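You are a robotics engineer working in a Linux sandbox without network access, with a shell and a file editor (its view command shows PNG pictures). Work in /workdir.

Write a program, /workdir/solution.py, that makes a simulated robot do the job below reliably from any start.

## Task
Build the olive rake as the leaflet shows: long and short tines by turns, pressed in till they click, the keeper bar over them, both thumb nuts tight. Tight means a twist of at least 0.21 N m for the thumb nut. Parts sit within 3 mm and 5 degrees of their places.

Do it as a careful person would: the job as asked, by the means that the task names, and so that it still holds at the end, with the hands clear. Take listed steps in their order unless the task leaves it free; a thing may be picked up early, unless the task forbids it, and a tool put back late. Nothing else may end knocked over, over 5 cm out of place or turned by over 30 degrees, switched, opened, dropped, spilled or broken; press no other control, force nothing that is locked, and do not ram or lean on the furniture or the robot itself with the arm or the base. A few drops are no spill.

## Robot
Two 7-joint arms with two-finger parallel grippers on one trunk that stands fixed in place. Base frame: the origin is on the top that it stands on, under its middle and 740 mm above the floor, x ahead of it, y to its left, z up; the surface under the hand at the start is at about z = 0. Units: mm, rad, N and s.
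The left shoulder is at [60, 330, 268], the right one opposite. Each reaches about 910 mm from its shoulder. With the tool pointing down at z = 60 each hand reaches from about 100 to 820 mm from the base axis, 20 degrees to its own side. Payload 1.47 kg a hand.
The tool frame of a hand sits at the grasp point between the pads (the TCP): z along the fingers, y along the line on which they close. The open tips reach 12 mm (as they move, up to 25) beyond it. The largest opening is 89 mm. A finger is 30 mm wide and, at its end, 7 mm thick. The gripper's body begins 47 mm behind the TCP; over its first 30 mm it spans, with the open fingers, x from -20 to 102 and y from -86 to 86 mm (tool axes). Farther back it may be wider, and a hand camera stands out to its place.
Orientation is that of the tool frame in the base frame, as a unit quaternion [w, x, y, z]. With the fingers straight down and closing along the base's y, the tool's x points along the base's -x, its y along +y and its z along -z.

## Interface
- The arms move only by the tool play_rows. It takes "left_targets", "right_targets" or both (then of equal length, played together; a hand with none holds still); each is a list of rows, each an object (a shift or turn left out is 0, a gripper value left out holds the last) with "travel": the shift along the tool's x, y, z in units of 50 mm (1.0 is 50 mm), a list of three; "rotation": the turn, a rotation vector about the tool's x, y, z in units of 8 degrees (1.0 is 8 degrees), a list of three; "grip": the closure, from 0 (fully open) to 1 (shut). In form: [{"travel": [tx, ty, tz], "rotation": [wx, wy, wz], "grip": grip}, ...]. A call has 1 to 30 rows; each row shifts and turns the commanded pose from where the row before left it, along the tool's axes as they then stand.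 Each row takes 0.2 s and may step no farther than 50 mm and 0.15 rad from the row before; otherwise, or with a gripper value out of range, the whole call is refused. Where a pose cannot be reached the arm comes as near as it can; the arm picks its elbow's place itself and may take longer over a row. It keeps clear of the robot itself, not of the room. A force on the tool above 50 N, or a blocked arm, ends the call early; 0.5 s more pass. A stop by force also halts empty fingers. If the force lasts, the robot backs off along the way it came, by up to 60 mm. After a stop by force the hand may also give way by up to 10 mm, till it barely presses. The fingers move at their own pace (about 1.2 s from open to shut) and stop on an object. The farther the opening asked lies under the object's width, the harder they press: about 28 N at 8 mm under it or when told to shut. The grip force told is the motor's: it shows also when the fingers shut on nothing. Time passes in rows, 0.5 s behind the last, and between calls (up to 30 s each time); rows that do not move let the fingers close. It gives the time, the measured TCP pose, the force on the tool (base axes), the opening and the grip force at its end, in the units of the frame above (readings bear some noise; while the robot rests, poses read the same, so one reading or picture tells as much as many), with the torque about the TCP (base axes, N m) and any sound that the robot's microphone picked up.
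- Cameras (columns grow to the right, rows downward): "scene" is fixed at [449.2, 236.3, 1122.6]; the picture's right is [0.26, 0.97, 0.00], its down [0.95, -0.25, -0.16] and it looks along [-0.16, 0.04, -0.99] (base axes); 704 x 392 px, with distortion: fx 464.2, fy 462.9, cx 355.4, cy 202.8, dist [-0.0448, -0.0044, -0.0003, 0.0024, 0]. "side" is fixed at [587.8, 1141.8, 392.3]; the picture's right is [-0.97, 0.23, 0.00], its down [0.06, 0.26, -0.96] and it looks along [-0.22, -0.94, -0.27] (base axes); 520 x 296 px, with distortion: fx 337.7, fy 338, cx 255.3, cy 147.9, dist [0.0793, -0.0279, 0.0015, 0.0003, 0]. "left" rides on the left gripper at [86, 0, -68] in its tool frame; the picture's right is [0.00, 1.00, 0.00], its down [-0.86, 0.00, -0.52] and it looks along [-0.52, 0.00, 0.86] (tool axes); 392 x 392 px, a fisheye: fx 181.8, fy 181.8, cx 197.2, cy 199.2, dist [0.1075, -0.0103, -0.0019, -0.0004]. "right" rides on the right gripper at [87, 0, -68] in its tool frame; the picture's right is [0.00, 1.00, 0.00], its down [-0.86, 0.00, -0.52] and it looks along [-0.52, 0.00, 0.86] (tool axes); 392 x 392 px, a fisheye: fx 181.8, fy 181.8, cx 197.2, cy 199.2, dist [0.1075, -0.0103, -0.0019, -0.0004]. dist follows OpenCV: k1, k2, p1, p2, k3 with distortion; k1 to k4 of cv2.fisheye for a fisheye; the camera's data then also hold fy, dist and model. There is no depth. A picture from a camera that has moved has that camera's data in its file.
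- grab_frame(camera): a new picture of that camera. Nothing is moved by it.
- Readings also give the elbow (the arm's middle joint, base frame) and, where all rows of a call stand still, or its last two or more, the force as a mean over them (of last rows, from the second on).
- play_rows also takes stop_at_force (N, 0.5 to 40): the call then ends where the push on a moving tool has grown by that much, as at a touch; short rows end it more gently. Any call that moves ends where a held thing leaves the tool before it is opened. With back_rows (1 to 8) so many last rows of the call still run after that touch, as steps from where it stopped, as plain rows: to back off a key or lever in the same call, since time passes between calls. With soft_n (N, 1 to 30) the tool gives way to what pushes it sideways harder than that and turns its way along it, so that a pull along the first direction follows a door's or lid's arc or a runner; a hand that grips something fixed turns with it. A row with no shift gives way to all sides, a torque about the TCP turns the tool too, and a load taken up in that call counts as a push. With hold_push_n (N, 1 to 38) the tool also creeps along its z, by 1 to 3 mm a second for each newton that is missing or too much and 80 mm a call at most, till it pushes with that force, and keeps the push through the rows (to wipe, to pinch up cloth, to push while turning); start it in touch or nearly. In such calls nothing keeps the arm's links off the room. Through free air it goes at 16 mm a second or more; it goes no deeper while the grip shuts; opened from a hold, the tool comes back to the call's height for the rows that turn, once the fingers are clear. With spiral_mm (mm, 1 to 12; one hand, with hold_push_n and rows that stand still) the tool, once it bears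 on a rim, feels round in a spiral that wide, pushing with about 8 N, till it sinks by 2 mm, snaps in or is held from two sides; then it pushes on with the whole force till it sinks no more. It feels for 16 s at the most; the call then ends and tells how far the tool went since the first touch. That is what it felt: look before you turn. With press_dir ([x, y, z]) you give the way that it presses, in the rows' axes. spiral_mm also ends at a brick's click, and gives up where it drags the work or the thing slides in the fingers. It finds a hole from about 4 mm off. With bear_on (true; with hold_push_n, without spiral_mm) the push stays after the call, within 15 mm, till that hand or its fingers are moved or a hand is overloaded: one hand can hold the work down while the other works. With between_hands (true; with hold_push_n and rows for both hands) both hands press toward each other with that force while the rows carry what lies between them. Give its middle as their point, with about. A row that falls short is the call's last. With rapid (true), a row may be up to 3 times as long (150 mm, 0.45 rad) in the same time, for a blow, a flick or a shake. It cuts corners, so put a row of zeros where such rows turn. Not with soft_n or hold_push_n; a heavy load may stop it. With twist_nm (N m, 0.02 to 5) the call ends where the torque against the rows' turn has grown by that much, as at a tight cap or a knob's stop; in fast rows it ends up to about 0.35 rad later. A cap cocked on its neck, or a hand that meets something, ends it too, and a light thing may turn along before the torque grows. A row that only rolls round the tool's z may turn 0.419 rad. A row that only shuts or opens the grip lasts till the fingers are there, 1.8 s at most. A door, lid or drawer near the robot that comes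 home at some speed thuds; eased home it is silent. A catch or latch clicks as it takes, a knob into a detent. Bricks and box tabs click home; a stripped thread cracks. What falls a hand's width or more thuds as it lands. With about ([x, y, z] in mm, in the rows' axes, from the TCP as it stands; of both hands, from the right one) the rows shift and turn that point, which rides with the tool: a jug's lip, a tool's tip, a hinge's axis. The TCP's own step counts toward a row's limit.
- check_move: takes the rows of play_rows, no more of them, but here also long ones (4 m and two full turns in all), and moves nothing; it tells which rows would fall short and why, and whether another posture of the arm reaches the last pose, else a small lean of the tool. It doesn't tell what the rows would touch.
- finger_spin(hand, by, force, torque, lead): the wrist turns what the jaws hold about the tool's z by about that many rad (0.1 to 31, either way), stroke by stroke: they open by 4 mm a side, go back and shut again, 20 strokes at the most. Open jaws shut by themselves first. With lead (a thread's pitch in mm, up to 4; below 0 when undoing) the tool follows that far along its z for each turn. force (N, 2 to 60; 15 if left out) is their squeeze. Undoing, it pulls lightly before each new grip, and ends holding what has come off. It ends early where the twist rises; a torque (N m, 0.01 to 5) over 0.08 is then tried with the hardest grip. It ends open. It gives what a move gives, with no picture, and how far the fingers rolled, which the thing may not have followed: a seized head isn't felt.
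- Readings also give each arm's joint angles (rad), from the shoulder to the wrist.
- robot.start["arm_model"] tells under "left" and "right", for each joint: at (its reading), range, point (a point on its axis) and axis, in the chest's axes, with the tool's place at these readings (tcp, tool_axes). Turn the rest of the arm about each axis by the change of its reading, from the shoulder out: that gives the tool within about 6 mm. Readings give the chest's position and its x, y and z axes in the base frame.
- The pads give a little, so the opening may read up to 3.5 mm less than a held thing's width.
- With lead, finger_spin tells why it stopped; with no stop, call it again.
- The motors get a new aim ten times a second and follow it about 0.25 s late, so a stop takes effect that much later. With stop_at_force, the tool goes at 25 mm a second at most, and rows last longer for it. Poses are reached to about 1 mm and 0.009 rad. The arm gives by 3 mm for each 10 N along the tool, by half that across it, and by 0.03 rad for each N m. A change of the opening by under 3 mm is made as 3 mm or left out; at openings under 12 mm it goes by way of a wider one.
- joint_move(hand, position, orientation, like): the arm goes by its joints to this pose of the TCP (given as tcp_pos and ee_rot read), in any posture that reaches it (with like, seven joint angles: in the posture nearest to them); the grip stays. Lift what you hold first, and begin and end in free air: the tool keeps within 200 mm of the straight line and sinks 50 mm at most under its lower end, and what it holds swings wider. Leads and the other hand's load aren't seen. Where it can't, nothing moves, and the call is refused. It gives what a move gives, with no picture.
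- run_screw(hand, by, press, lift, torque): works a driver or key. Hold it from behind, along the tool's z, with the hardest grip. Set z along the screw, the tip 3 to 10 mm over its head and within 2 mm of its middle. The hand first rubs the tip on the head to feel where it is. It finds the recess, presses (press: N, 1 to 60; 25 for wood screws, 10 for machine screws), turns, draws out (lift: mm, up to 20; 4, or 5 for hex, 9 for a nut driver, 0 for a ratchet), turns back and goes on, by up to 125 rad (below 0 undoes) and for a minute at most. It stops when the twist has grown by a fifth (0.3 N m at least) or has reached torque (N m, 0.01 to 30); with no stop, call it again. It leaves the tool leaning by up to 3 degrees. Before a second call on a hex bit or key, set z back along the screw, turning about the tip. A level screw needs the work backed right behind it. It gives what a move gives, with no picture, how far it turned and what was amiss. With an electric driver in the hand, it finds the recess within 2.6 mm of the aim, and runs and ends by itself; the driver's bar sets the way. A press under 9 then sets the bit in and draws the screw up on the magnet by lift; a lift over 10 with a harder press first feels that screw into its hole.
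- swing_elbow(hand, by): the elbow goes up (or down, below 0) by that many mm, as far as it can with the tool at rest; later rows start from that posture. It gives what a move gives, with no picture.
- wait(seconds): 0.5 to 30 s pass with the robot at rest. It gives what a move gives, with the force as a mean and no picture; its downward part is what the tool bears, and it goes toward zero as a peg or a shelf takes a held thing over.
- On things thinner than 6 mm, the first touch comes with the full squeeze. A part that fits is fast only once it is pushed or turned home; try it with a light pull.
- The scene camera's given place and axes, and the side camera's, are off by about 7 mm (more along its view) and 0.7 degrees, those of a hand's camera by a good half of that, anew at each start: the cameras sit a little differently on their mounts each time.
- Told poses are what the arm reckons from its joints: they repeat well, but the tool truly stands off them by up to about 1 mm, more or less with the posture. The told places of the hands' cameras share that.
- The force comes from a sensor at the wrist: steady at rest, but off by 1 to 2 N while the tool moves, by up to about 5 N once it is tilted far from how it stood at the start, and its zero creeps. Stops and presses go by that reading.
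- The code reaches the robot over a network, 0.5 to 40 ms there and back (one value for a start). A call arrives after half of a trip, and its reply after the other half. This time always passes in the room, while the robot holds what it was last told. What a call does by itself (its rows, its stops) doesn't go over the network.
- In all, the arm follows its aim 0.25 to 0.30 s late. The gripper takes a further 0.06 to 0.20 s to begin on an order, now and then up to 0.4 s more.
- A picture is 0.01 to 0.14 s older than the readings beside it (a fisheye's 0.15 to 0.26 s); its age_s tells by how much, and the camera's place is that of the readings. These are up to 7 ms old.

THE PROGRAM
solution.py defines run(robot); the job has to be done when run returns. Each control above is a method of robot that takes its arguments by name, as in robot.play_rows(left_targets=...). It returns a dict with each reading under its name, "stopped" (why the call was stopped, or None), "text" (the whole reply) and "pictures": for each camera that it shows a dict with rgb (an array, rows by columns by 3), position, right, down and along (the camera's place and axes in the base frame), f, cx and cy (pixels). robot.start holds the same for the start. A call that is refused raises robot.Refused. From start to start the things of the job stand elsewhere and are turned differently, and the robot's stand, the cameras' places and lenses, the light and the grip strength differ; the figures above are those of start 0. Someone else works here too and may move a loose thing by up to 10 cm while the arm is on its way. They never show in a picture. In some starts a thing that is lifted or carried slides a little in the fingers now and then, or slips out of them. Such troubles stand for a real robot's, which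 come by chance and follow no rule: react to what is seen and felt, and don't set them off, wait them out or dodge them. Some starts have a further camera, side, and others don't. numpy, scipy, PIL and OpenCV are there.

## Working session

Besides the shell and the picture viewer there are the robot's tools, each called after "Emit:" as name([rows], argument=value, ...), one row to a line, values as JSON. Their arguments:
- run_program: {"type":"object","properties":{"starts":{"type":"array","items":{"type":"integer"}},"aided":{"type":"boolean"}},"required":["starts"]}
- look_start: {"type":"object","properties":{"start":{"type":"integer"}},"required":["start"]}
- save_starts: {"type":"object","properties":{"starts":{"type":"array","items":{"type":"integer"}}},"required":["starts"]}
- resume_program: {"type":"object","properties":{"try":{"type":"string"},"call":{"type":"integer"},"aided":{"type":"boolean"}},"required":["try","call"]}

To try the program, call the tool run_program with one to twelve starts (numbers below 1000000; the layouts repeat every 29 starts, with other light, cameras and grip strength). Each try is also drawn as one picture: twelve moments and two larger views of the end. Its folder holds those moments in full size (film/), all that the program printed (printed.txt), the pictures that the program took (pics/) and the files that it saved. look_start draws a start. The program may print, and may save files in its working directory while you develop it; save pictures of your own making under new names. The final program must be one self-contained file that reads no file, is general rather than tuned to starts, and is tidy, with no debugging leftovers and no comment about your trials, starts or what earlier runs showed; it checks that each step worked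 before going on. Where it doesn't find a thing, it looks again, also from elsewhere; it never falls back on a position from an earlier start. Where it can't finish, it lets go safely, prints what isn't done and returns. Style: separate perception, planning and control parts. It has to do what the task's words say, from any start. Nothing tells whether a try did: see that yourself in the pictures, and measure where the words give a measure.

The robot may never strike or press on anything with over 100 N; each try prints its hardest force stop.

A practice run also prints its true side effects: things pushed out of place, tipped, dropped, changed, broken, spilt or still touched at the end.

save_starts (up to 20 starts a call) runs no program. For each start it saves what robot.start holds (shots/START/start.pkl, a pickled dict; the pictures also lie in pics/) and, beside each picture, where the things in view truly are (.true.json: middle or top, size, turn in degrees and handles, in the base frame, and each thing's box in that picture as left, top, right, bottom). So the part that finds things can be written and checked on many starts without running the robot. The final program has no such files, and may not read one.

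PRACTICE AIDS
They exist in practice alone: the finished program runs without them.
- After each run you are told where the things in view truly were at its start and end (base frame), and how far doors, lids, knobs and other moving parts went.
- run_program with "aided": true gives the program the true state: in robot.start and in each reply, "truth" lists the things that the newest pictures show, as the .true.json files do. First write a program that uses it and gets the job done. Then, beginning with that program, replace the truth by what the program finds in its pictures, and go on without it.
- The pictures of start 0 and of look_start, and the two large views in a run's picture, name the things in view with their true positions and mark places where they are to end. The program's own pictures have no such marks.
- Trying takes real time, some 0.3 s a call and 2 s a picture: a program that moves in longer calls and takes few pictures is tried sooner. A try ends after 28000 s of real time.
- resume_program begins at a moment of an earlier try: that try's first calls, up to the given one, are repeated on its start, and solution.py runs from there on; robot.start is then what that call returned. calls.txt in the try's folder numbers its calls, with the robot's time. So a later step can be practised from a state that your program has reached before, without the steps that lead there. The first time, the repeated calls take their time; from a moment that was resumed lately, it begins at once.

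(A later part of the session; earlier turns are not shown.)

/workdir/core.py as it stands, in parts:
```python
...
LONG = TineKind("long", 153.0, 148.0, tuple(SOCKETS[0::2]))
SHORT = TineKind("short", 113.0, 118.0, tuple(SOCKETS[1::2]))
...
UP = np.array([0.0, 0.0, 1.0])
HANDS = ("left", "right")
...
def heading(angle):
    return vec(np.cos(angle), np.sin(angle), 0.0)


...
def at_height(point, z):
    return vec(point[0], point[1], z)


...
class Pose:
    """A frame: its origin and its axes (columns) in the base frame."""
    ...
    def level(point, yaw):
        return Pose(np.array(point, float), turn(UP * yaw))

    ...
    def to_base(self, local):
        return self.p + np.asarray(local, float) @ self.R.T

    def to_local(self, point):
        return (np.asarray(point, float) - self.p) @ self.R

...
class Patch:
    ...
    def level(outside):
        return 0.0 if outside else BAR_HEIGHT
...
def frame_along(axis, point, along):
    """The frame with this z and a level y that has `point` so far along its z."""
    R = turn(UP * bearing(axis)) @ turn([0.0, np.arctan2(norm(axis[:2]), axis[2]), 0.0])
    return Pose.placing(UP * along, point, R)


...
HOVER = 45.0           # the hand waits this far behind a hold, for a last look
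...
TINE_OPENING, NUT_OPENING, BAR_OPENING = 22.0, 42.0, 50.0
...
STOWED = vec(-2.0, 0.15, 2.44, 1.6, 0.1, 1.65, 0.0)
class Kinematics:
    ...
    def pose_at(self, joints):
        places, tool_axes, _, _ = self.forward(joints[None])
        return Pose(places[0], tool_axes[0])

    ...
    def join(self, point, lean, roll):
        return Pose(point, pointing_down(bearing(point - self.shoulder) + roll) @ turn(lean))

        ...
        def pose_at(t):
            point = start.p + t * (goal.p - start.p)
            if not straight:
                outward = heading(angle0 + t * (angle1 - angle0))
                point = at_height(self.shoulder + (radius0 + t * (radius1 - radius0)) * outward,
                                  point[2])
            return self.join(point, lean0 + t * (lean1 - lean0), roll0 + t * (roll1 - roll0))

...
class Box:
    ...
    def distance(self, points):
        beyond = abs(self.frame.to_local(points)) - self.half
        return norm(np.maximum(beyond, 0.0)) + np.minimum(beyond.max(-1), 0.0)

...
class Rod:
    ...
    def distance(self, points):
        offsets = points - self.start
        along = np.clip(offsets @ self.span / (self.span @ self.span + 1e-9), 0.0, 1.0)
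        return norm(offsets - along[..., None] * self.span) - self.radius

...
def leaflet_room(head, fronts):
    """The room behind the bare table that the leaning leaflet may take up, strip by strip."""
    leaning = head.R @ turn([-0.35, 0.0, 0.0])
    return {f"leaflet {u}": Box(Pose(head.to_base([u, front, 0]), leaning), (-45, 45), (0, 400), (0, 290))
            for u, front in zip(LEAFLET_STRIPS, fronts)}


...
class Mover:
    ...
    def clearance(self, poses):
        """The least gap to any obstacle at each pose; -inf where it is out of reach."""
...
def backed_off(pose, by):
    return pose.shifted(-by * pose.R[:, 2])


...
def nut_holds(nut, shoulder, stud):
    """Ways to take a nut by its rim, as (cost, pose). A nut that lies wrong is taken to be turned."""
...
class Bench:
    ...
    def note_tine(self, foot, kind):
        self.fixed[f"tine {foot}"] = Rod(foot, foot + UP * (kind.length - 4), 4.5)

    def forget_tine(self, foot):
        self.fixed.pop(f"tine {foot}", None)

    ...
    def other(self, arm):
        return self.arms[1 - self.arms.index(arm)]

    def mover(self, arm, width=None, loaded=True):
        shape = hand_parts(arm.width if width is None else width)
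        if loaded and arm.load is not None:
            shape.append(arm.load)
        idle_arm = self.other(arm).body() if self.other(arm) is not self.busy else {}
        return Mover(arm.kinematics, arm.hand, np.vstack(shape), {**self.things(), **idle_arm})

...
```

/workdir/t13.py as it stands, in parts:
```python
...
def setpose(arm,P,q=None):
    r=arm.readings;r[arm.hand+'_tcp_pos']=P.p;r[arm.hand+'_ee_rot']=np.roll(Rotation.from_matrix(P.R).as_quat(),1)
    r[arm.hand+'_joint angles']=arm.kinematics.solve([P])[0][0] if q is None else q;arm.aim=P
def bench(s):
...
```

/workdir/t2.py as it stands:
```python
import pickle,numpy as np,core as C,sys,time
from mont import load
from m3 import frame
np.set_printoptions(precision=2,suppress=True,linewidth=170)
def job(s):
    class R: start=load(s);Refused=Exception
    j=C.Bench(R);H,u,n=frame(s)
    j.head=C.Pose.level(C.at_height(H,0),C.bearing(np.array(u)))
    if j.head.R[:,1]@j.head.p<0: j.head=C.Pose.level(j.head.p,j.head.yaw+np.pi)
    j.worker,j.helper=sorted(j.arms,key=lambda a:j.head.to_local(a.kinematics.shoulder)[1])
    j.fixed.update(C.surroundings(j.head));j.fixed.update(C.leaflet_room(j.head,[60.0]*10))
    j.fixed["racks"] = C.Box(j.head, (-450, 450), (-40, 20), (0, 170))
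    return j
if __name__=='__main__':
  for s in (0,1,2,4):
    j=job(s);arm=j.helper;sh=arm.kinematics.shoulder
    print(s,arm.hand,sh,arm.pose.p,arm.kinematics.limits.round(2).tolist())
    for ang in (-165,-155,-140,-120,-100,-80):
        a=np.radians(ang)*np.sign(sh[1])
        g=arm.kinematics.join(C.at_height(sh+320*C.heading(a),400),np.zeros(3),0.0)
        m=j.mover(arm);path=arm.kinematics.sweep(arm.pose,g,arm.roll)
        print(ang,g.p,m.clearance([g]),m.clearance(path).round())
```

```bash
cd /workdir && cat > t28.py <<'E'
from t13 import *
import sys
def full(s,stage):
    j=bench(s)
    j.fixed.update(leaflet_room(j.head,np.array([430,400,150,150,150,150,150,150,430,430.])))
    for kind in (LONG,SHORT):
        for f in j.racks[kind]: j.forget_tine(f)
        for u in kind.sockets: j.note_tine(j.head.to_base([u,0,100]),kind)
    return j
def can(j,holds,width,least):
    out=''
    for arm,c in((j.worker,'w'),(j.helper,'h')):
        j.busy=arm;o=j.other(arm)
        if arm is j.helper: setpose(o,o.kinematics.join(at_height(o.kinematics.shoulder+320*heading(np.radians(45)*np.sign(o.kinematics.shoulder[1])),400),np.zeros(3),0))
        else: setpose(o,o.kinematics.pose_at(STOWED),STOWED)
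        own=holds(arm)
        if not own: continue
        m=j.mover(arm,width)
        g=np.minimum(*(m.clearance([backed_off(p,by) for _,p in own]) for by in(0,HOVER)))
        if (g>least).any(): return c
    return '#'
if __name__=='__main__':
  rng=np.random.default_rng(0)
  for s in map(int,sys.argv[2:]):
    j=full(s,0);print(s,j.head.to_local(j.worker.kinematics.shoulder).round());top=Pose.level(j.head.to_base([152,0,160]),j.head.yaw)
    for n in (120,65,30,-48,-62,-110,-160,-210,-260,-310,-360):
        row=''
        for u in range(-400,441,40):
            p=j.head.to_base([u,n,0])
            z=12 if abs(u)<140 and abs(n)<40 else 0
            if min(t.distance(p+UP*(z+14)) for k,t in j.fixed.items() if 'neck' not in k)<13.9 or min(j.fixed[h+' flange'].distance(p+UP*5) for h in HANDS)<14: row+=' ';continue
            ax=UP if sys.argv[1]=='up' else heading(rng.uniform(0,7))
            nut=frame_along(ax,p+UP*(z+(10.5 if ax is UP else 15)),10.5)
            row+=can(j,lambda arm:nut_holds(nut,arm.kinematics.shoulder,top),NUT_OPENING,3.0)
        print('%5d'%n,row,flush=True)
E
(python t28.py up 0 1 > v/a.txt & python t28.py edge 0 1 > v/b.txt; wait); paste v/a.txt v/b.txt
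```

```text
0 [ 124. -331.  268.]	0 [ 124. -331.  268.]
  120 wwwwwwwwwwwwwwwwwwwwww	  120 wwwww#ww#h#w#w#hwwwwww
   65 wwwwwww#######wwwwwwww	   65 wwwwww#########wwwwwww
   30 wwwwww  ## ##  wwwwwww	   30 w#####  ## ##  h##w##w
  -48 wwwwww         www##ww	  -48 ###w##         #w####h
  -62 wwwwwwwwwwwwhhwwwwwwww	  -62 #w###ww##whh##ww###w#h
 -110 wwwwwwwwwwwwwwwwwww   	 -110 wwwwwwwwwwwwwwwwww#   
 -160 wwwwwwwwwwwwwwwwwww   	 -160 wwwwwwwwwwwwwwwwwww   
 -210 wwwwwwwwwwwwwwwwwwwww#	 -210 wwwwwwwwwwwwwwwwwwwhw#
 -260 wwwwwwwwwwwwh hwwwwwww	 -260 wwwwwwwwwwwwh #wwwhwww
 -310 wwwwwwwwwwwh   hwwwwww	 -310 wwwwwwwwwww#   hwwwwww
 -360 wwwwwwwwwww#   hwwwwww	 -360 wwwwwwwwwww#   hwwwwww
1 [  24. -331.  268.]	1 [  24. -331.  268.]
  120 wwwwwwwwwwwwwwwwwwwww 	  120 wwwwwh#hhwhhhw#hwwwww 
   65 wwwwwww#######wwwwwwww	   65 wwwwww#########wwwwwww
   30 wwwwww  ## ##  wwwwwww	   30 #wwwww  ## ##  ##w##ww
  -48 wwwwww         h###hww	  -48 ######         h#####w
  -62 wwwwwwwwwhhhhwwwwwwwww	  -62 ##w##wh####h###h#w#w#w
 -110 wwwwwwwwwwwwwwww#  hww	 -110 wwwwwwwwwwwwwwwh#  #ww
 -160 wwwwwwwwwwwwwwww    ww	 -160 wwwwwwwwwwwwwwww    wh
 -210 wwwwwwwwwwwwwwwwwww#ww	 -210 wwwwwwwwwwwwwwwww###ww
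 -260 wwwwwwwwww  hwwwwwwwww	 -260 wwwwwwwwww  #wwwwwwwww
 -310 wwwwwwwww    wwwwwwwww	 -310 wwwwwwwww    #wwwwwwww
 -360 wwwwwwwww    wwwwwwwww	 -360 wwwwwwww#    wwwwwwwww
```

```bash
cd /workdir; ls; wc -l src/*; cat build.sh; cat src/a_base.py src/n_nuts.py
```

```text
__pycache__
build.sh
core.py
dev.py
ed.py
keep
lg.py
lv.py
m1.py
m2.py
m3.py
m4.py
mont.py
pics
pv.py
runs
shots
show.py
solution.py
src
start0
t1.py
t10.py
t11.py
t12.py
t13.py
t14.py
t14b.py
t14c.py
t15.py
t16.py
t17.py
t18.py
t19.py
t2.py
t20.py
t21.py
t22.py
t23.py
t24.py
t25.py
t26.py
t27.py
t28.py
t3.py
t4.py
t5.py
t6.py
t7.py
t8.py
t9.py
v
x_drop.py
x_late.py
x_nuts.py
x_tines.py
   150 src/a_base.py
   210 src/b_view.py
   135 src/c_find.py
   197 src/d_tine.py
   451 src/e_plan.py
   206 src/h_arm.py
   314 src/j_bench.py
   100 src/k_survey.py
   167 src/l_tines.py
    97 src/m_bar.py
   138 src/n_nuts.py
    18 src/r_run.py
    76 src/z_dev.py
  2259 total
#!/bin/bash
cd /workdir; cat src/[a-y]_*.py > core.py
if [ "$1" = final ]; then cp core.py solution.py; else
python - "$1" <<'P'
import sys
o=open(sys.argv[1]).read() if sys.argv[1] else ''
open('solution.py','w').write(open('core.py').read()+open('src/z_dev.py').read().replace('#OPTIONS',o))
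P
fi
python -c "import core, solution"
"""Builds the olive rake: long tines, short tines, keeper bar, two thumb nuts.

The file has four parts: geometry, perception (pictures to places), planning (places to
poses and paths) and control (the robot's moves and the steps of the job).
Lengths are in mm, angles in rad, forces in N, twists in N m.
"""
import contextlib
import itertools
from dataclasses import dataclass

import cv2
import numpy as np
from scipy.optimize import least_squares
from scipy.spatial.transform import Rotation

# The kit. Places along the head are counted from its middle, heights from the table.
HEAD_LENGTH, HEAD_WIDTH = 340.0, 32.0
SOCKET_Z, SOCKET_RADIUS = 118.0, 6.2
SOCKETS = 22.0 * np.arange(-5, 6)
STUDS, STUD_TOP = (-152.0, 152.0), 160.0
RACK_Z, RACK_PITCH = 30.0, 34.0
SHANK, COLLAR, COLLAR_RADIUS = 18.0, 10.0, 7.0
BAR_LENGTH, BAR_WIDTH, BAR_HEIGHT, BAR_SEAT = 340.0, 32.0, 12.0, 130.0
BAR_EXTENT = (-BAR_LENGTH / 2, BAR_LENGTH / 2), (-BAR_WIDTH / 2, BAR_WIDTH / 2), (0.0, BAR_HEIGHT)
NUT_RADIUS, NUT_HEIGHT, NUT_LEAD = 15.0, 16.0, 1.25
NUT_BORE, NUT_LEAD_IN, NUT_TIGHT = 4.0, 10.0, 0.21
HUB_RADIUS, HUB_HEIGHT = 8.5, 5.0
PLATE_Z = 12.0


@dataclass(frozen=True)
class TineKind:
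    name: str
    length: float
    grip: float        # where the TCP holds it, from its foot
    sockets: tuple

    def radius(self, along):
        body = np.interp(along, [SHANK + COLLAR, self.length], [4.5, 3.0])
        return np.where((along > SHANK) & (along < SHANK + COLLAR), COLLAR_RADIUS, body)

    @property
    def outline(self):
        return np.outer(np.linspace(0.0, self.length, 12), UP)


LONG = TineKind("long", 153.0, 148.0, tuple(SOCKETS[0::2]))
SHORT = TineKind("short", 113.0, 118.0, tuple(SOCKETS[1::2]))
TINE_TOP = SOCKET_Z - SHANK + LONG.length
LEAFLET_STRIPS = np.arange(-405, 406, 90)

UP = np.array([0.0, 0.0, 1.0])
HANDS = ("left", "right")

NUT_MIDDLE = UP * (HUB_HEIGHT + NUT_HEIGHT) / 2
NUT_OUTLINE = np.array([(radius * np.cos(angle), radius * np.sin(angle), z)
                        for radius, z in [(HUB_RADIUS, 0.0), (NUT_RADIUS, HUB_HEIGHT), (NUT_RADIUS, NUT_HEIGHT)]
                        for angle in np.arange(16) * np.pi / 8])


# ======================================================================================
# Geometry
# ======================================================================================

def vec(*values):
    return np.array(values, float)


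def norm(v):
    return np.linalg.norm(v, axis=-1)


def wrap(angle):
    return (angle + np.pi) % (2 * np.pi) - np.pi


def heading(angle):
    return vec(np.cos(angle), np.sin(angle), 0.0)


def bearing(v):
    return np.arctan2(v[..., 1], v[..., 0])


def at_height(point, z):
    return vec(point[0], point[1], z)


def turn(rotation_vector):
    return Rotation.from_rotvec(rotation_vector).as_matrix()


def turn_vector(matrix):
    return Rotation.from_matrix(matrix).as_rotvec()


def pointing_down(yaw, tilt=0.0):
    """Tool axes with the camera's side toward yaw; a tilt above 0 raises the camera."""
    side = heading(yaw)
    return np.column_stack([side, np.cross(-UP, side), -UP]) @ turn([0.0, tilt, 0.0])


@dataclass
class Pose:
    """A frame: its origin and its axes (columns) in the base frame."""
    p: np.ndarray
    R: np.ndarray

    @staticmethod
    def level(point, yaw):
        return Pose(np.array(point, float), turn(UP * yaw))

    @staticmethod
    def placing(local, point, R):
        """The frame with axes R that has its own point `local` at `point`."""
        return Pose(point - R @ local, R)

    @property
    def yaw(self):
        return bearing(self.R[:, 0])

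    def to_base(self, local):
        return self.p + np.asarray(local, float) @ self.R.T

    def to_local(self, point):
        return (np.asarray(point, float) - self.p) @ self.R

    def within(self, frame):
        """This frame in another frame's axes."""
        return Pose(frame.to_local(self.p), frame.R.T @ self.R)

    def carrying(self, part):
        """Where a part is, whose frame is given in this frame's axes."""
        return Pose(self.to_base(part.p), self.R @ part.R)

    def carrier(self, part):
        """Where the carrier of a part stands, when the part is at this frame."""
        return Pose.placing(part.p, self.p, self.R @ part.R.T)

    def shifted(self, shift):
        return Pose(self.p + shift, self.R)

    def raised(self, by):
        return self.shifted(UP * by)

    def gap(self, other):
        """Distance and angle to another frame."""
        return norm(other.p - self.p), norm(turn_vector(self.R.T @ other.R))


class SetNut(Step):
    """Sets a thumb nut on a stud and turns it tight, in quarter turns that clear the tines."""
    STROKE, HEIGHT, AIM = np.pi / 2, 174.0, 1.55 * NUT_TIGHT

    def __init__(self, bench, number):
        super().__init__(bench)
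        self.name, self.u = f"thumb nut {number + 1}", STUDS[number]
        self.top = None         # the frame of the stud's top, with x away from the tines
        self.left_on_stud = False
        self.strokes = 0

    def attempt(self):
        head = self.bench.head
        self.top = Pose.level(head.to_base([self.u, 0, STUD_TOP]), head.yaw + (self.u < 0) * np.pi)
        try:
            if self.left_on_stud:
                self.come_back()
            else:
                self.start(self.take())
        except Trouble:
            self.bench.nuts_lie_upright = False
            raise
        try:
            self.tighten()
        finally:
            self.leave()
        middle = at_height(self.top.p, BAR_SEAT + BAR_HEIGHT + 2.0)
        self.bench.fixed[f"set {self.name}"] = Rod(middle, middle + UP, NUT_RADIUS + 2.0)

    def find_upright(self):
        bench = self.bench
        for _ in bench.table_views(self.near):
            for place in sorted(bench.loose_nuts, key=lambda place: norm(place - self.top.p))[:3]:
                view = bench.look_closely(place, (220, 290, 380))
                face = view and fit_nut(view, Pose.level(at_height(place, NUT_HEIGHT), 0.0), 30.0)
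                if face is not None:
                    bench.note_loose_things(view, Pose.level(place, 0.0), 150, 150)
                    return Pose.level(at_height(face, 0.0), 0.0)
                bench.loose_nuts = [other for other in bench.loose_nuts if other is not place]
        return None

    def find_fallen(self):
        def fit(views, place):
            leaning = not self.bench.on_free_table(place, NUT_RADIUS + 5.0)
            return fit_fallen_nut(views, place, np.arange(0, 181, 30 if leaning else 90))
        return self.bench.search(self.near, (20.0, 60.0), 200.0, 0.8, fit)

    def take(self):
        """Takes a nut from straight above, after moving it into the open or turning it if need be."""
        bench = self.bench
        for _ in range(6):
            nut = self.find_upright() if bench.nuts_lie_upright else self.find_fallen()
            if nut is None:
                raise Trouble("it is not to be seen")
            self.near, axis = nut.p, nut.R[:, 2]
            bench.loose_nuts = [other for other in bench.loose_nuts if norm(other - nut.p) > 25.0]
            options = [(cost + 50 * (arm is bench.helper), arm, pose) for arm in bench.arms
                       for cost, pose in nut_holds(nut, arm.kinematics.shoulder, self.top)]
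            arm, hold = bench.approach(options, NUT_OPENING, Rod(nut.p, nut.p + axis * 6.0, NUT_RADIUS))
            shift = np.zeros(3)
            if abs(axis[2]) > 0.99:
                face = Pose.level(at_height(nut.p, nut.to_base(NUT_OUTLINE)[:, 2].max()), 0.0)
                seen = fit_nut(arm.look(), face, 12.0)
                if seen is None:
                    continue
                shift = seen - face.p
            held = bench.pick(arm, hold.shifted(shift), nut.shifted(shift), NUT_OUTLINE, axis, (25.0, 34.0))
            if arm is bench.worker and min(axis[2], -hold.R[2, 2]) > 0.999:
                return held
            self.near = bench.set_aside(arm)
        raise Trouble("it can't be taken from above")

    def start(self, held):
        """Sets the held nut on the stud's plain end."""
        bench, arm = self.bench, self.bench.worker
        try:
            bench.carry([Pose.placing(held.p, self.top.p + UP * 25.0, pointing_down(self.top.yaw))])
            face = fit_nut(arm.look(), arm.pose.carrying(held).raised(NUT_HEIGHT), 10.0)
            bottom = held.p if face is None else arm.pose.to_local(face - UP * NUT_HEIGHT)
            arm.spiral_in(bottom, self.top.p, NUT_LEAD_IN)
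            self.left_on_stud, self.strokes = True, 0
            arm.play(arm.roll_rows(self.STROKE / 2, 4, 1.0))
        except Lost:
            self.left_on_stud = norm(at_height(arm.pose.p - self.top.p, 0.0)) < 15.0
            raise

    def come_back(self):
        """Brings the open fingers round a nut that was left on the stud."""
        bench, arm = self.bench, self.bench.worker
        bench.use(arm)
        arm.open(NUT_OPENING)
        above = Pose(at_height(self.top.p, self.HEIGHT + 40.0), pointing_down(self.top.yaw))
        if not bench.travel(arm, above):
            raise Trouble("there is no way to its stud")
        if arm.feel_down(40.0, 5.0):
            self.left_on_stud = False
            raise Trouble("something lies beside its stud")

    def regrip(self):
        """Opens, turns back, and shuts on the nut again. Gives the twist read with the fingers free."""
        arm = self.bench.worker
        goal = Pose(at_height(self.top.p, self.HEIGHT), pointing_down(self.top.yaw + self.STROKE / 2))
        arm.load = None
        arm.play([grip_row(39.0)] + arm.roll_rows(-wrap(goal.yaw - arm.aim.yaw), 4))
        idle, rows = arm.reading("moment")[2], arm.rows([goal])
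        arm.aim = goal
        arm.play(rows + [grip_row(0.0)])
        if not 25.0 < arm.width < 34.0:
            self.left_on_stud = False
            raise Trouble("it is not on its stud")
        return idle

    def tighten(self):
        arm, best, hard_strokes = self.bench.worker, 0.0, 0
        free_strokes = (STUD_TOP - NUT_LEAD_IN - BAR_SEAT - BAR_HEIGHT) / NUT_LEAD * 4
        while best < self.AIM and hard_strokes < 3 and self.strokes < 2 * free_strokes:
            idle = self.regrip()
            self.strokes += 1
            if best < 0.1:
                rows = 5 if self.strokes < 0.75 * free_strokes else 12
                arm.play(arm.roll_rows(self.STROKE, rows, 0.4), twist_nm=0.12)
                best = arm.reading("moment")[2] - idle
            while best < self.AIM and wrap(arm.aim.yaw - self.top.yaw) > 0.02 - self.STROKE / 2:
                arm.play(arm.roll_rows(0.08, 1))
                best = max(best, arm.reading("moment")[2] - idle)
            hard_strokes += best > 1.2 * NUT_TIGHT
        if best <= 1.2 * NUT_TIGHT:
            raise Trouble("it does not get tight")
        if self.strokes < 0.5 * free_strokes:
            raise Trouble("it binds before it is down on the bar")

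    def leave(self):
        arm = self.bench.worker
        arm.open(NUT_OPENING)
        arm.move(Pose(arm.aim.p, pointing_down(self.top.yaw)))
        arm.move(Pose(at_height(arm.aim.p, TRANSIT_Z), arm.aim.R))
```

```bash
cd /workdir; cat src/e_plan.py
```

```text
# ======================================================================================
# Planning
# ======================================================================================

TRANSIT_Z = 320.0      # the hand passes over everything on the table at this height
CARRY_Z = 45.0         # a part is carried this low as far as it can be
HOVER = 45.0           # the hand waits this far behind a hold, for a last look
ELBOW_DRIFT = 110.0    # the elbow may stray this far from its top place
TINE_OPENING, NUT_OPENING, BAR_OPENING = 22.0, 42.0, 50.0
CAMERA = vec(87.0, 0.0, -68.0)
TABLE_TILTS = np.radians([-28.0, 60.0])     # how far the hand can tilt at the table

# The idle arm's joints. Stowed, its bulky shoulder housing is turned away from the middle.
STANDBY = vec(0.44, 0.0, 0.0, 1.57, 0.0, 1.57, 0.0)
STOWED = vec(-2.0, 0.15, 2.44, 1.6, 0.1, 1.65, 0.0)


class Kinematics:
    """One arm's joints, for many poses at once."""

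    def __init__(self, model, chest):
        self.zero = np.array(model["at"])
        self.limits = np.array(model["range"])
        self.points = chest.to_base(model["point"])
        self.axes = np.array(model["axis"]) @ chest.R.T
        self.axes /= norm(self.axes)[:, None]
        tool_axes = Rotation.from_matrix(np.array(model["tool_axes"]).T).as_matrix()
        self.tool = Pose(chest.to_base(model["tcp"]), chest.R @ tool_axes)
        self.shoulder = self.points[0]
        self.sense = np.sign(self.axes[0, 2])

    def forward(self, joints):
        """TCP places, tool axes, and a point on and the direction of each joint's axis."""
        R, shift = np.tile(np.eye(3), (len(joints), 1, 1)), np.zeros((len(joints), 3))
        points, axes = [], []
        for i, (point, axis) in enumerate(zip(self.points, self.axes)):
            points.append(R @ point + shift)
            axes.append(R @ axis)
            R = R @ turn((joints[:, i, None] - self.zero[i]) * axis)
            shift = points[-1] - R @ point
        return R @ self.tool.p + shift, R @ self.tool.R, np.stack(points, 1), np.stack(axes, 1)

    def pose_at(self, joints):
        places, tool_axes, _, _ = self.forward(joints[None])
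        return Pose(places[0], tool_axes[0])

    def solve(self, poses):
        """Elbow-up joint angles for the poses, and which of them are in reach."""
        p, R = np.array([pose.p for pose in poses]), np.array([pose.R for pose in poses])
        joints = np.tile([0.0, 0.0, 0.0, 1.4, 0.0, 1.4, 0.0], (len(poses), 1))
        joints[:, 0] = self.sense * bearing(p - 250 * R[:, :, 2] - self.shoulder)
        joints[:, 6] = -self.sense * np.array([self.split(pose)[1] for pose in poses])
        for _ in range(30):
            joints, error = self.improve(joints, p, R, vec(1, 1, 0, 1, 1, 1, 1))
            if error.max() < 1e-3:
                break
        margin = vec(0.12, 0.08, 0.1, 0.05, 0.12, 0.08, 0.12)
        within = (joints > self.limits[:, 0] + margin) & (joints < self.limits[:, 1] - margin)
        return joints, (error < 3e-3) & within.all(1) & (joints[:, 3] > 0.5)

    def improve(self, joints, p, R, free):
        """The joints after the least step of the free ones toward the poses, and the errors before it."""
        tcp, tool_axes, points, axes = self.forward(joints)
        error = np.hstack([(p - tcp) / 300, turn_vector(R @ tool_axes.transpose(0, 2, 1))])
        J = np.concatenate([np.cross(axes, tcp[:, None] - points) / 300, axes], 2) * free[:, None]
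        step = (J @ np.linalg.solve(J.transpose(0, 2, 1) @ J + 1e-4 * np.eye(6), error[..., None]))[..., 0]
        return joints + step / np.maximum(1.0, abs(step).max(1, keepdims=True) / 0.4), abs(error).max(1)

    def elbow_drift(self, joints, poses):
        """How far the elbow strays from its top place at each pose, as the robot moves its joints least."""
        track = [joints[None]]
        for pose in poses:
            for _ in range(2):
                track.append(self.improve(track[-1], pose.p, pose.R, np.ones(7))[0])
        elbows = [self.forward(angles)[2][:, 3] for angles in (np.vstack(track[2::2]), self.solve(poses)[0])]
        return norm(elbows[0] - elbows[1])

    def links(self, joints):
        """Spheres around the arm from the shoulder to the wrist: middles and radii."""
        _, _, points, axes = self.forward(joints)
        shoulder, upper, elbow, wrist, flange = (points[:, i] for i in (1, 2, 3, 5, 6))
        middles = [shoulder + self.sense * out * axes[:, 1] for out in (-10, 65)]
        middles += [shoulder + t * (upper - shoulder) for t in (0.35, 0.7, 1.0)]
        middles += [elbow + side * 45 * axes[:, 3] for side in (-1, 1)]
        middles += [elbow + t * (wrist - elbow) for t in (0.25, 0.5, 0.75)]
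        middles += [wrist + side * 45 * axes[:, 5] for side in (-1, 1)]
        middles += [flange, (flange + wrist) / 2]
        return np.stack(middles, 1), vec(*[55] * 5, *[50] * 5, *[45] * 4)

    def split(self, pose):
        """The tool's lean (a rotation vector in its own axes) and its roll from the arm's plane."""
        relative = turn(-UP * bearing(pose.p - self.shoulder)) @ pose.R
        axis = np.cross(-UP, relative[:, 2])
        lean = axis / (norm(axis) + 1e-12) * np.arctan2(norm(axis), -relative[2, 2])
        return lean @ relative, bearing(turn(-lean) @ relative[:, 0])

    def join(self, point, lean, roll):
        return Pose(point, pointing_down(bearing(point - self.shoulder) + roll) @ turn(lean))

    def sweep(self, start, goal, start_roll=None):
        """Poses a row apart from start to goal, round the shoulder and within the wrist's range."""
        (lean0, roll0), (lean1, roll1) = self.split(start), self.split(goal)
        if start_roll is not None:
            roll0 = start_roll + wrap(roll0 - start_roll)
        offsets = [(pose.p - self.shoulder) * vec(1, 1, 0) for pose in (start, goal)]
        (radius0, radius1), (angle0, angle1) = norm(offsets), bearing(np.array(offsets))
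        line = offsets[0] + np.linspace(0, 1, 30)[:, None] * (offsets[1] - offsets[0])
        straight = norm(line).min() > min(radius0, radius1, 280.0) - 1.0

        def pose_at(t):
            point = start.p + t * (goal.p - start.p)
            if not straight:
                outward = heading(angle0 + t * (angle1 - angle0))
                point = at_height(self.shoulder + (radius0 + t * (radius1 - radius0)) * outward,
                                  point[2])
            return self.join(point, lean0 + t * (lean1 - lean0), roll0 + t * (roll1 - roll0))

        count = 1
        while True:
            poses = [pose_at(t) for t in np.linspace(0, 1, count + 1)]
            stride = max(max(a.gap(b)[0] / 45, a.gap(b)[1] / 0.135) for a, b in zip(poses, poses[1:]))
            if stride <= 1 and count >= abs(roll1 - roll0) / 0.3:
                return poses[1:]
            count = max(count + 1, int(count * stride))


def straight_line(start, goal, step=45.0, angle=0.135):
    distance, rotation = start.gap(goal)
    count = int(max(1, np.ceil(distance / step), np.ceil(rotation / angle)))
    spin = turn_vector(start.R.T @ goal.R)
    return [Pose(start.p + t * (goal.p - start.p), start.R @ turn(t * spin))
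            for t in np.arange(1, count + 1) / count]


def through(corners):
    """Straight lines from corner to corner."""
    return [pose for a, b in zip(corners, corners[1:]) if a.gap(b)[0] > 0.1 for pose in straight_line(a, b)]


def eased(start, poses):
    """The same path in rows of half the length."""
    halves = [Pose((a.p + b.p) / 2, a.R @ turn(turn_vector(a.R.T @ b.R) / 2))
              for a, b in zip([start] + poses, poses)]
    return [pose for pair in zip(halves, poses) for pose in pair]


def tip_reach(width):
    """How far the fingertips reach beyond the TCP at this opening."""
    return np.sqrt(55.0 ** 2 - ((width - 18.0) / 2) ** 2) - 29.9


def box_points(xs, ys, zs, spacing=22.0):
    spans = [np.linspace(low, high, int(abs(high - low) / spacing) + 2) for low, high in (xs, ys, zs)]
    return np.array(list(itertools.product(*spans)))


def hand_parts(width):
    """Points that fill the hand's parts, in tool axes: fingers and their links, body, camera."""
    half, tip = width / 2, tip_reach(width)
    parts = []
    for side in (-1, 1):
        parts.append(np.vstack([box_points((-15, 15), (side * half, side * (half + 7)), (tip, tip)),
                                box_points((-15, 15), (side * half, side * (half + 13)), (-14, 5))]))
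        parts.append(np.vstack([box_points((-18, 18), (side * half, side * (half + 24)), (-25, -25)),
                                box_points((-20, 20), (0, side * (half + 42)), (-78, -47))]))
    parts.append(box_points((-36, 36), (-52, 52), (-150, -79), 36.0))
    parts.append(box_points((-58, -36), (-14, 14), (-120, -82), 40.0))
    parts.append(np.vstack([box_points((68, 104), (-22, 22), (-105, -47)),
                            box_points((40, 100), (-20, 20), (-150, -120), 40.0)]))
    return parts


class Box:
    def __init__(self, frame, xs, ys, zs):
        low, high = np.sort([xs, ys, zs]).T
        self.frame, self.half = Pose(frame.to_base((low + high) / 2), frame.R), (high - low) / 2

    def distance(self, points):
        beyond = abs(self.frame.to_local(points)) - self.half
        return norm(np.maximum(beyond, 0.0)) + np.minimum(beyond.max(-1), 0.0)

    def outline(self):
        """Clouds of points that cover it piece by piece."""
        return [self.frame.to_base(box_points(*np.outer(self.half + 4.0, [-1, 1]), 60.0))]


class Rod:
    def __init__(self, start, end, radius):
        self.start, self.span, self.radius = np.array(start, float), np.subtract(end, start), radius

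    def distance(self, points):
        offsets = points - self.start
        along = np.clip(offsets @ self.span / (self.span @ self.span + 1e-9), 0.0, 1.0)
        return norm(offsets - along[..., None] * self.span) - self.radius

    def outline(self):
        ball = box_points((-1, 1), (-1, 1), (-1, 1), 1.0)
        ball = (self.radius + 4.0) * ball / np.maximum(norm(ball), 0.1)[:, None]
        ends = self.start + np.outer(np.linspace(0, 1, int(norm(self.span) / 60) + 2), self.span)
        return [np.vstack([a + ball, b + ball]) for a, b in zip(ends, ends[1:])]


class Drum:
    """An upright cylinder on the table."""

    def __init__(self, foot, radius, height):
        self.foot, self.size = foot, vec(radius, height)

    def distance(self, points):
        offsets = points - self.foot
        beyond = np.stack([norm(offsets[..., :2]), offsets[..., 2]], -1) - self.size
        return norm(np.maximum(beyond, 0.0)) + np.minimum(beyond.max(-1), 0.0)


def robot_body(shoulders):
    """The robot's fixed parts: its camera mast and the arms' pedestals."""
    base = Pose.level([0, 0, 0], 0.0)
    body = {"mast foot": Rod([0, 0, -20], [0, 0, 10], 52.0),
            "mast neck": Rod([0, 0, 40], [0, 0, 70], 40.0),
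            "mast plate": Box(base, (-115, 68), (-30, 30), (88, 112)),
            "mast": Rod([0, 0, 110], [-200, 0, 830], 22.0)}
    for hand, shoulder in shoulders.items():
        body[hand + " flange"] = Drum(at_height(shoulder, 0.0), 64.0, 10.0)
        body[hand + " pedestal"] = Rod(at_height(shoulder, 0.0), shoulder, 50.0)
    return body


def surroundings(head):
    """The head in its jig, and the wall behind it."""
    things = {"head": Box(head, (-170, 170), (-16, 16), (80, BAR_SEAT)),
              "head's neck": Box(head, (-116, 116), (-16, 16), (0, 80)),
              "jig plate": Box(head, (-150, 150), (-45, 45), (0, PLATE_Z)),
              "jig ring": Drum(head.p, 28.0, 30.0),
              "wall": Box(head, (-1500, 1500), (450, 900), (0, 1500))}
    for u in STUDS:
        things[f"jig post {u}"] = Box(head, np.sign(u) * vec(115, 141), (-28, 28), (0, 110))
        things[f"stud {u}"] = Rod(head.to_base([u, 0, BAR_SEAT]), head.to_base([u, 0, STUD_TOP - 4]), 4.0)
    return things


def leaflet_room(head, fronts):
    """The room behind the bare table that the leaning leaflet may take up, strip by strip."""
    leaning = head.R @ turn([-0.35, 0.0, 0.0])
    return {f"leaflet {u}": Box(Pose(head.to_base([u, front, 0]), leaning), (-45, 45), (0, 400), (0, 290))
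            for u, front in zip(LEAFLET_STRIPS, fronts)}


@dataclass
class Mover:
    """An arm with what it carries (points in tool axes) among the things it has to avoid."""
    kinematics: Kinematics
    hand: str
    shape: np.ndarray
    obstacles: dict

    def clearance(self, poses):
        """The least gap to any obstacle at each pose; -inf where it is out of reach."""
        joints, reached = self.kinematics.solve(poses)
        points = np.array([pose.to_base(self.shape) for pose in poses])
        links, radii = self.kinematics.links(joints)
        # The links' spheres are generous, and the robot has the last word on its own body.
        radii = radii - 15.0
        gap = (links[..., 2] - radii).min(1)
        gap = np.minimum(gap, norm(points[:, :, None] - links[:, None, :5]).min((1, 2)) - 55.0)
        for name, thing in self.obstacles.items():
            gap = np.minimum(gap, thing.distance(points).min(1))
            if name not in (self.hand + " flange", self.hand + " pedestal"):
                gap = np.minimum(gap, (thing.distance(links[:, 2:]) - radii[2:]).min(1))
        above_table = points[..., 2].min(1) > 0.0
        return np.where(reached & above_table, gap, -np.inf)

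    def least_gap(self, poses):
        return self.clearance(poses[:1] + eased(poses[0], poses[1:])).min()

    def is_clear(self, poses, margin):
        return self.least_gap(poses) >= margin

    def ways_up(self, pose, height, margin):
        """Poses at transit height, the plainest first, that have a clear way to `pose`."""
        lean, roll = self.kinematics.split(pose)
        outward = heading(bearing(pose.p - self.kinematics.shoulder))
        sideways = np.cross(UP, outward)
        for z in dict.fromkeys([max(height, pose.p[2]), height, height + 80]):
            for out, side in [(0, 0), (70, 0), (-70, 0), (0, 80), (0, -80), (150, 0), (-150, 0),
                              (90, 120), (90, -120), (-90, 120), (-90, -120), (-240, 0)]:
                point = at_height(pose.p + out * outward + side * sideways, z)
                for kept in ((1.0, 0.0) if norm(lean) > 0.05 else (1.0,)):
                    via = self.kinematics.join(point, kept * lean, roll)
                    if self.is_clear(self.kinematics.sweep(pose, via), margin):
                        yield via

    def routes(self, start, start_roll, goal, height):
        """Clear paths from start to goal, as lists of poses, the plainest first."""
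        sweep = self.kinematics.sweep
        margin = min(15.0, self.clearance([goal])[0] - 2.0)
        start_gap = self.clearance([start])[0]
        if not np.isfinite(margin):
            return
        if np.isfinite(start_gap):
            margin = min(margin, start_gap - 2.0)
        direct = sweep(start, goal, start_roll)
        skip = 0 if np.isfinite(start_gap) else 2
        if self.is_clear(direct[skip:] + [goal], margin):
            yield direct
        exits = list(itertools.islice(self.ways_up(start, height, margin), 3)) or [start.raised(40)]
        entries = list(itertools.islice(self.ways_up(goal, height, margin), 4))
        ways = [[exit_, entry] for entry in entries for exit_ in exits]
        ways += [[exit_, hub, entry] for exit_, entry in ways[:2] for hub in self.hubs(exit_, entry)]
        narrow = []
        for way in ways:
            across = sweep(way[0], way[1], start_roll) + (sweep(*way[1:]) if way[2:] else [])
            gap = self.least_gap(across[skip:] + way[-1:])
            route = sweep(start, way[0]) + across + sweep(way[-1], goal)
            if gap >= margin:
                yield route
            elif gap > 6.0:
                narrow.append((gap, route))
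        yield from (route for _, route in sorted(narrow, key=lambda item: -item[0]))

    def hubs(self, start, goal):
        """Poses by way of which the hand may get round something tall."""
        shoulder = self.kinematics.shoulder
        first, last = bearing(np.array([start.p, goal.p]) - shoulder)
        return [self.kinematics.join(at_height(shoulder + radius * heading(first + t * (last - first)),
                                               max(start.p[2], goal.p[2])), np.zeros(3), roll)
                for radius, roll, t in itertools.product((250, 420), (0.0, 1.5, -1.5), (0.5, 0.1, 0.9))]

    def low_routes(self, start, start_roll, goal, head):
        """Clear paths to a goal by the head that stay low till they are beside it."""
        margin = min(12.0, self.clearance([start, goal]).min() - 2.0)
        (from_u, _, _), (u, n, _) = head.to_local([start.p, goal.p])
        lowest = goal.to_base(self.shape)[:, 2].min()
        lanes = [(0, -75), (0, -95), (70, -75), (90, -20), (0, -125)] if margin > 0.0 else []
        for height, (out, lane) in itertools.product((CARRY_Z, 2 * CARRY_Z), lanes):
            beside = goal.shifted(head.R @ vec(out * np.sign(u), lane - n, 0.0))
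            low, lane_u = beside.raised(height - lowest), u + out * np.sign(u)
            if self.clearance([low, beside]).min() < margin:
                continue
            for wide, via_u in itertools.product((0, -70), (lane_u, 190.0 * np.sign(from_u), from_u, 0.0)):
                via = low.shifted(head.R @ vec(via_u - lane_u, wide, 0.0))
                path = self.kinematics.sweep(start, via, start_roll) + through([via, low, beside, goal])
                if self.is_clear(path, margin):
                    yield path


def viewing_poses(target, distance, yaws, slant):
    """Poses in which the hand's camera sees the target past the fingers, as (cost, pose)."""
    poses = []
    for yaw, tilt, aside in itertools.product(yaws, (0.0, -0.35, 0.35), (0.0, -0.5, 0.5)):
        sight = vec(-np.sin(slant), aside, np.cos(slant))
        pose = Pose.placing(CAMERA + distance * sight / norm(sight), target, pointing_down(yaw, tilt))
        poses.append((600 * abs(tilt) + 600 * abs(aside), pose))
    return poses


def tap_offsets(count):
    """Places round an aim at which to feel for a hole, more of them along x than across."""
    grid = [(2.4 * (i + j % 2 / 2), 2.1 * j) for i in range(-6, 6) for j in range(-3, 4)]
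    return np.array(sorted(grid, key=lambda offset: np.hypot(offset[0], 1.5 * offset[1]))[:count])


def backed_off(pose, by):
    return pose.shifted(-by * pose.R[:, 2])


def fingertip_height(pose, width):
    return pose.to_base(np.vstack(hand_parts(width)[:4]))[:, 2].min()


def resting(point, R, local, width, height):
    """The hand with its point `local` over `point` and its lowest fingertip at `height`."""
    pose = Pose.placing(local, point, R)
    return pose.raised(height - fingertip_height(pose, width))


def righting_tilt(up):
    """The tilt, as near as the table allows, at which this way in tool axes points up; and the rest."""
    wanted = np.arctan2(up[0], -up[2])
    tilt = TABLE_TILTS.mean() + np.clip(wrap(wanted - TABLE_TILTS.mean()), *TABLE_TILTS - TABLE_TILTS.mean())
    return tilt, abs(wrap(wanted - tilt))


def nut_holds(nut, shoulder, stud):
    """Ways to take a nut by its rim, as (cost, pose). A nut that lies wrong is taken to be turned."""
    middle, axis = nut.to_base(NUT_MIDDLE), nut.R[:, 2]
    outward, floor = bearing(middle - shoulder), nut.to_base(NUT_OUTLINE)[:, 2].min()
    roll_at_stud = wrap(stud.yaw - bearing(stud.p - shoulder))
    if abs(axis[2]) > 0.9:
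        yaws = outward + np.radians(np.arange(-165, 166, 15))
    else:
        yaws = bearing(axis) + np.radians([0, 180, -8, 8, 172, 188])
    holds = []
    for tilt, yaw, aside in itertools.product((0, -14, 14, -27, 30, 45, 60), yaws, (0.0, -9.0, 9.0)):
        R = pointing_down(yaw, np.radians(tilt))
        pad = vec(aside - np.clip(0.4 * tilt, -8, 8), 0.0, 20.0)
        if abs(pad[0]) > 10.0:
            continue
        height = floor + (1.5 if axis[2] < 0.9 else 3.0 if tilt else 5.5)
        cost = 35 * bool(tilt or aside) + 0.3 * abs(tilt) + abs(aside)
        cost += 7 * abs(wrap(yaw - outward) - roll_at_stud)
        cost += 120 * righting_tilt(axis @ R)[1]
        holds.append((cost, resting(middle, R, pad, 2 * NUT_RADIUS, height)))
    return holds


def bar_holds(bar, offsets, tilts):
    """Ways to take the bar by its sides, so far from its middle, as (cost, pose)."""
    holds = []
    for end, offset, tilt in itertools.product((0.0, np.pi), offsets, tilts):
        R = pointing_down(bar.yaw + end, np.radians(tilt))
        pad = vec(0.0, 0.0, tip_reach(BAR_WIDTH))
        cost = 0.5 * abs(tilt - tilts[0]) + 0.1 * abs(offset - offsets[0])
        holds.append((cost, resting(bar.p + offset * heading(bar.yaw + end), R, pad, BAR_WIDTH, 1.5)))
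    return holds


def tine_in_tool(along, slant, end, depth=8.0):
    """A tine's frame in tool axes, when the fingers lie across it and slant toward its foot."""
    R = turn([0.0, np.pi / 2 + np.radians(slant), 0.0]) @ turn(UP * end)
    hand = Pose.placing(UP * (tip_reach(TINE_OPENING) - depth), UP * along, R)
    return Pose.level([0, 0, 0], 0.0).within(hand)


def tine_holds(tine, along, slant, end):
    """Ways to take a fallen tine with this grip, as (cost, pose)."""
    holds = []
    for depth in (8.0, 4.0, 1.0) if slant < 45 else (8.0,):
        held = tine_in_tool(along, slant, end, depth)
        for spin in np.radians(np.arange(0, 360, 12)):
            pose = Pose(tine.p, tine.R @ turn(UP * spin)).carrier(held)
            if pose.R[2, 2] > -0.6:
                continue
            pose = pose.raised(max(0.0, 0.3 - fingertip_height(pose, TINE_OPENING)))
            x, _, z = pose.to_local(tine.to_base(np.outer(along + np.arange(-20, 16), UP))).T
            if np.sum((abs(x) < 15.0) & (z < tip_reach(TINE_OPENING))) >= 5:
                holds.append((abs(pose.R[2, :2]) @ (12.0, 60.0) + 2 * (8.0 - depth), pose))
    return holds


def squared(held):
    """A held tine's frame, drawn into the plane midway between the pads."""
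    axis = held.R[:, 2] * vec(1, 0, 1)
    return Pose(held.p * vec(1, 0, 1), turn([0.0, np.arctan2(axis[0], axis[2]), 0.0]))


def standing_poses(held, feet):
    """The hand's poses that have the held tine upright at one of the feet, as (foot, pose)."""
    return [(foot, Pose.level(foot, yaw).carrier(held))
            for foot in feet for yaw in np.arange(24) * np.pi / 12]
```

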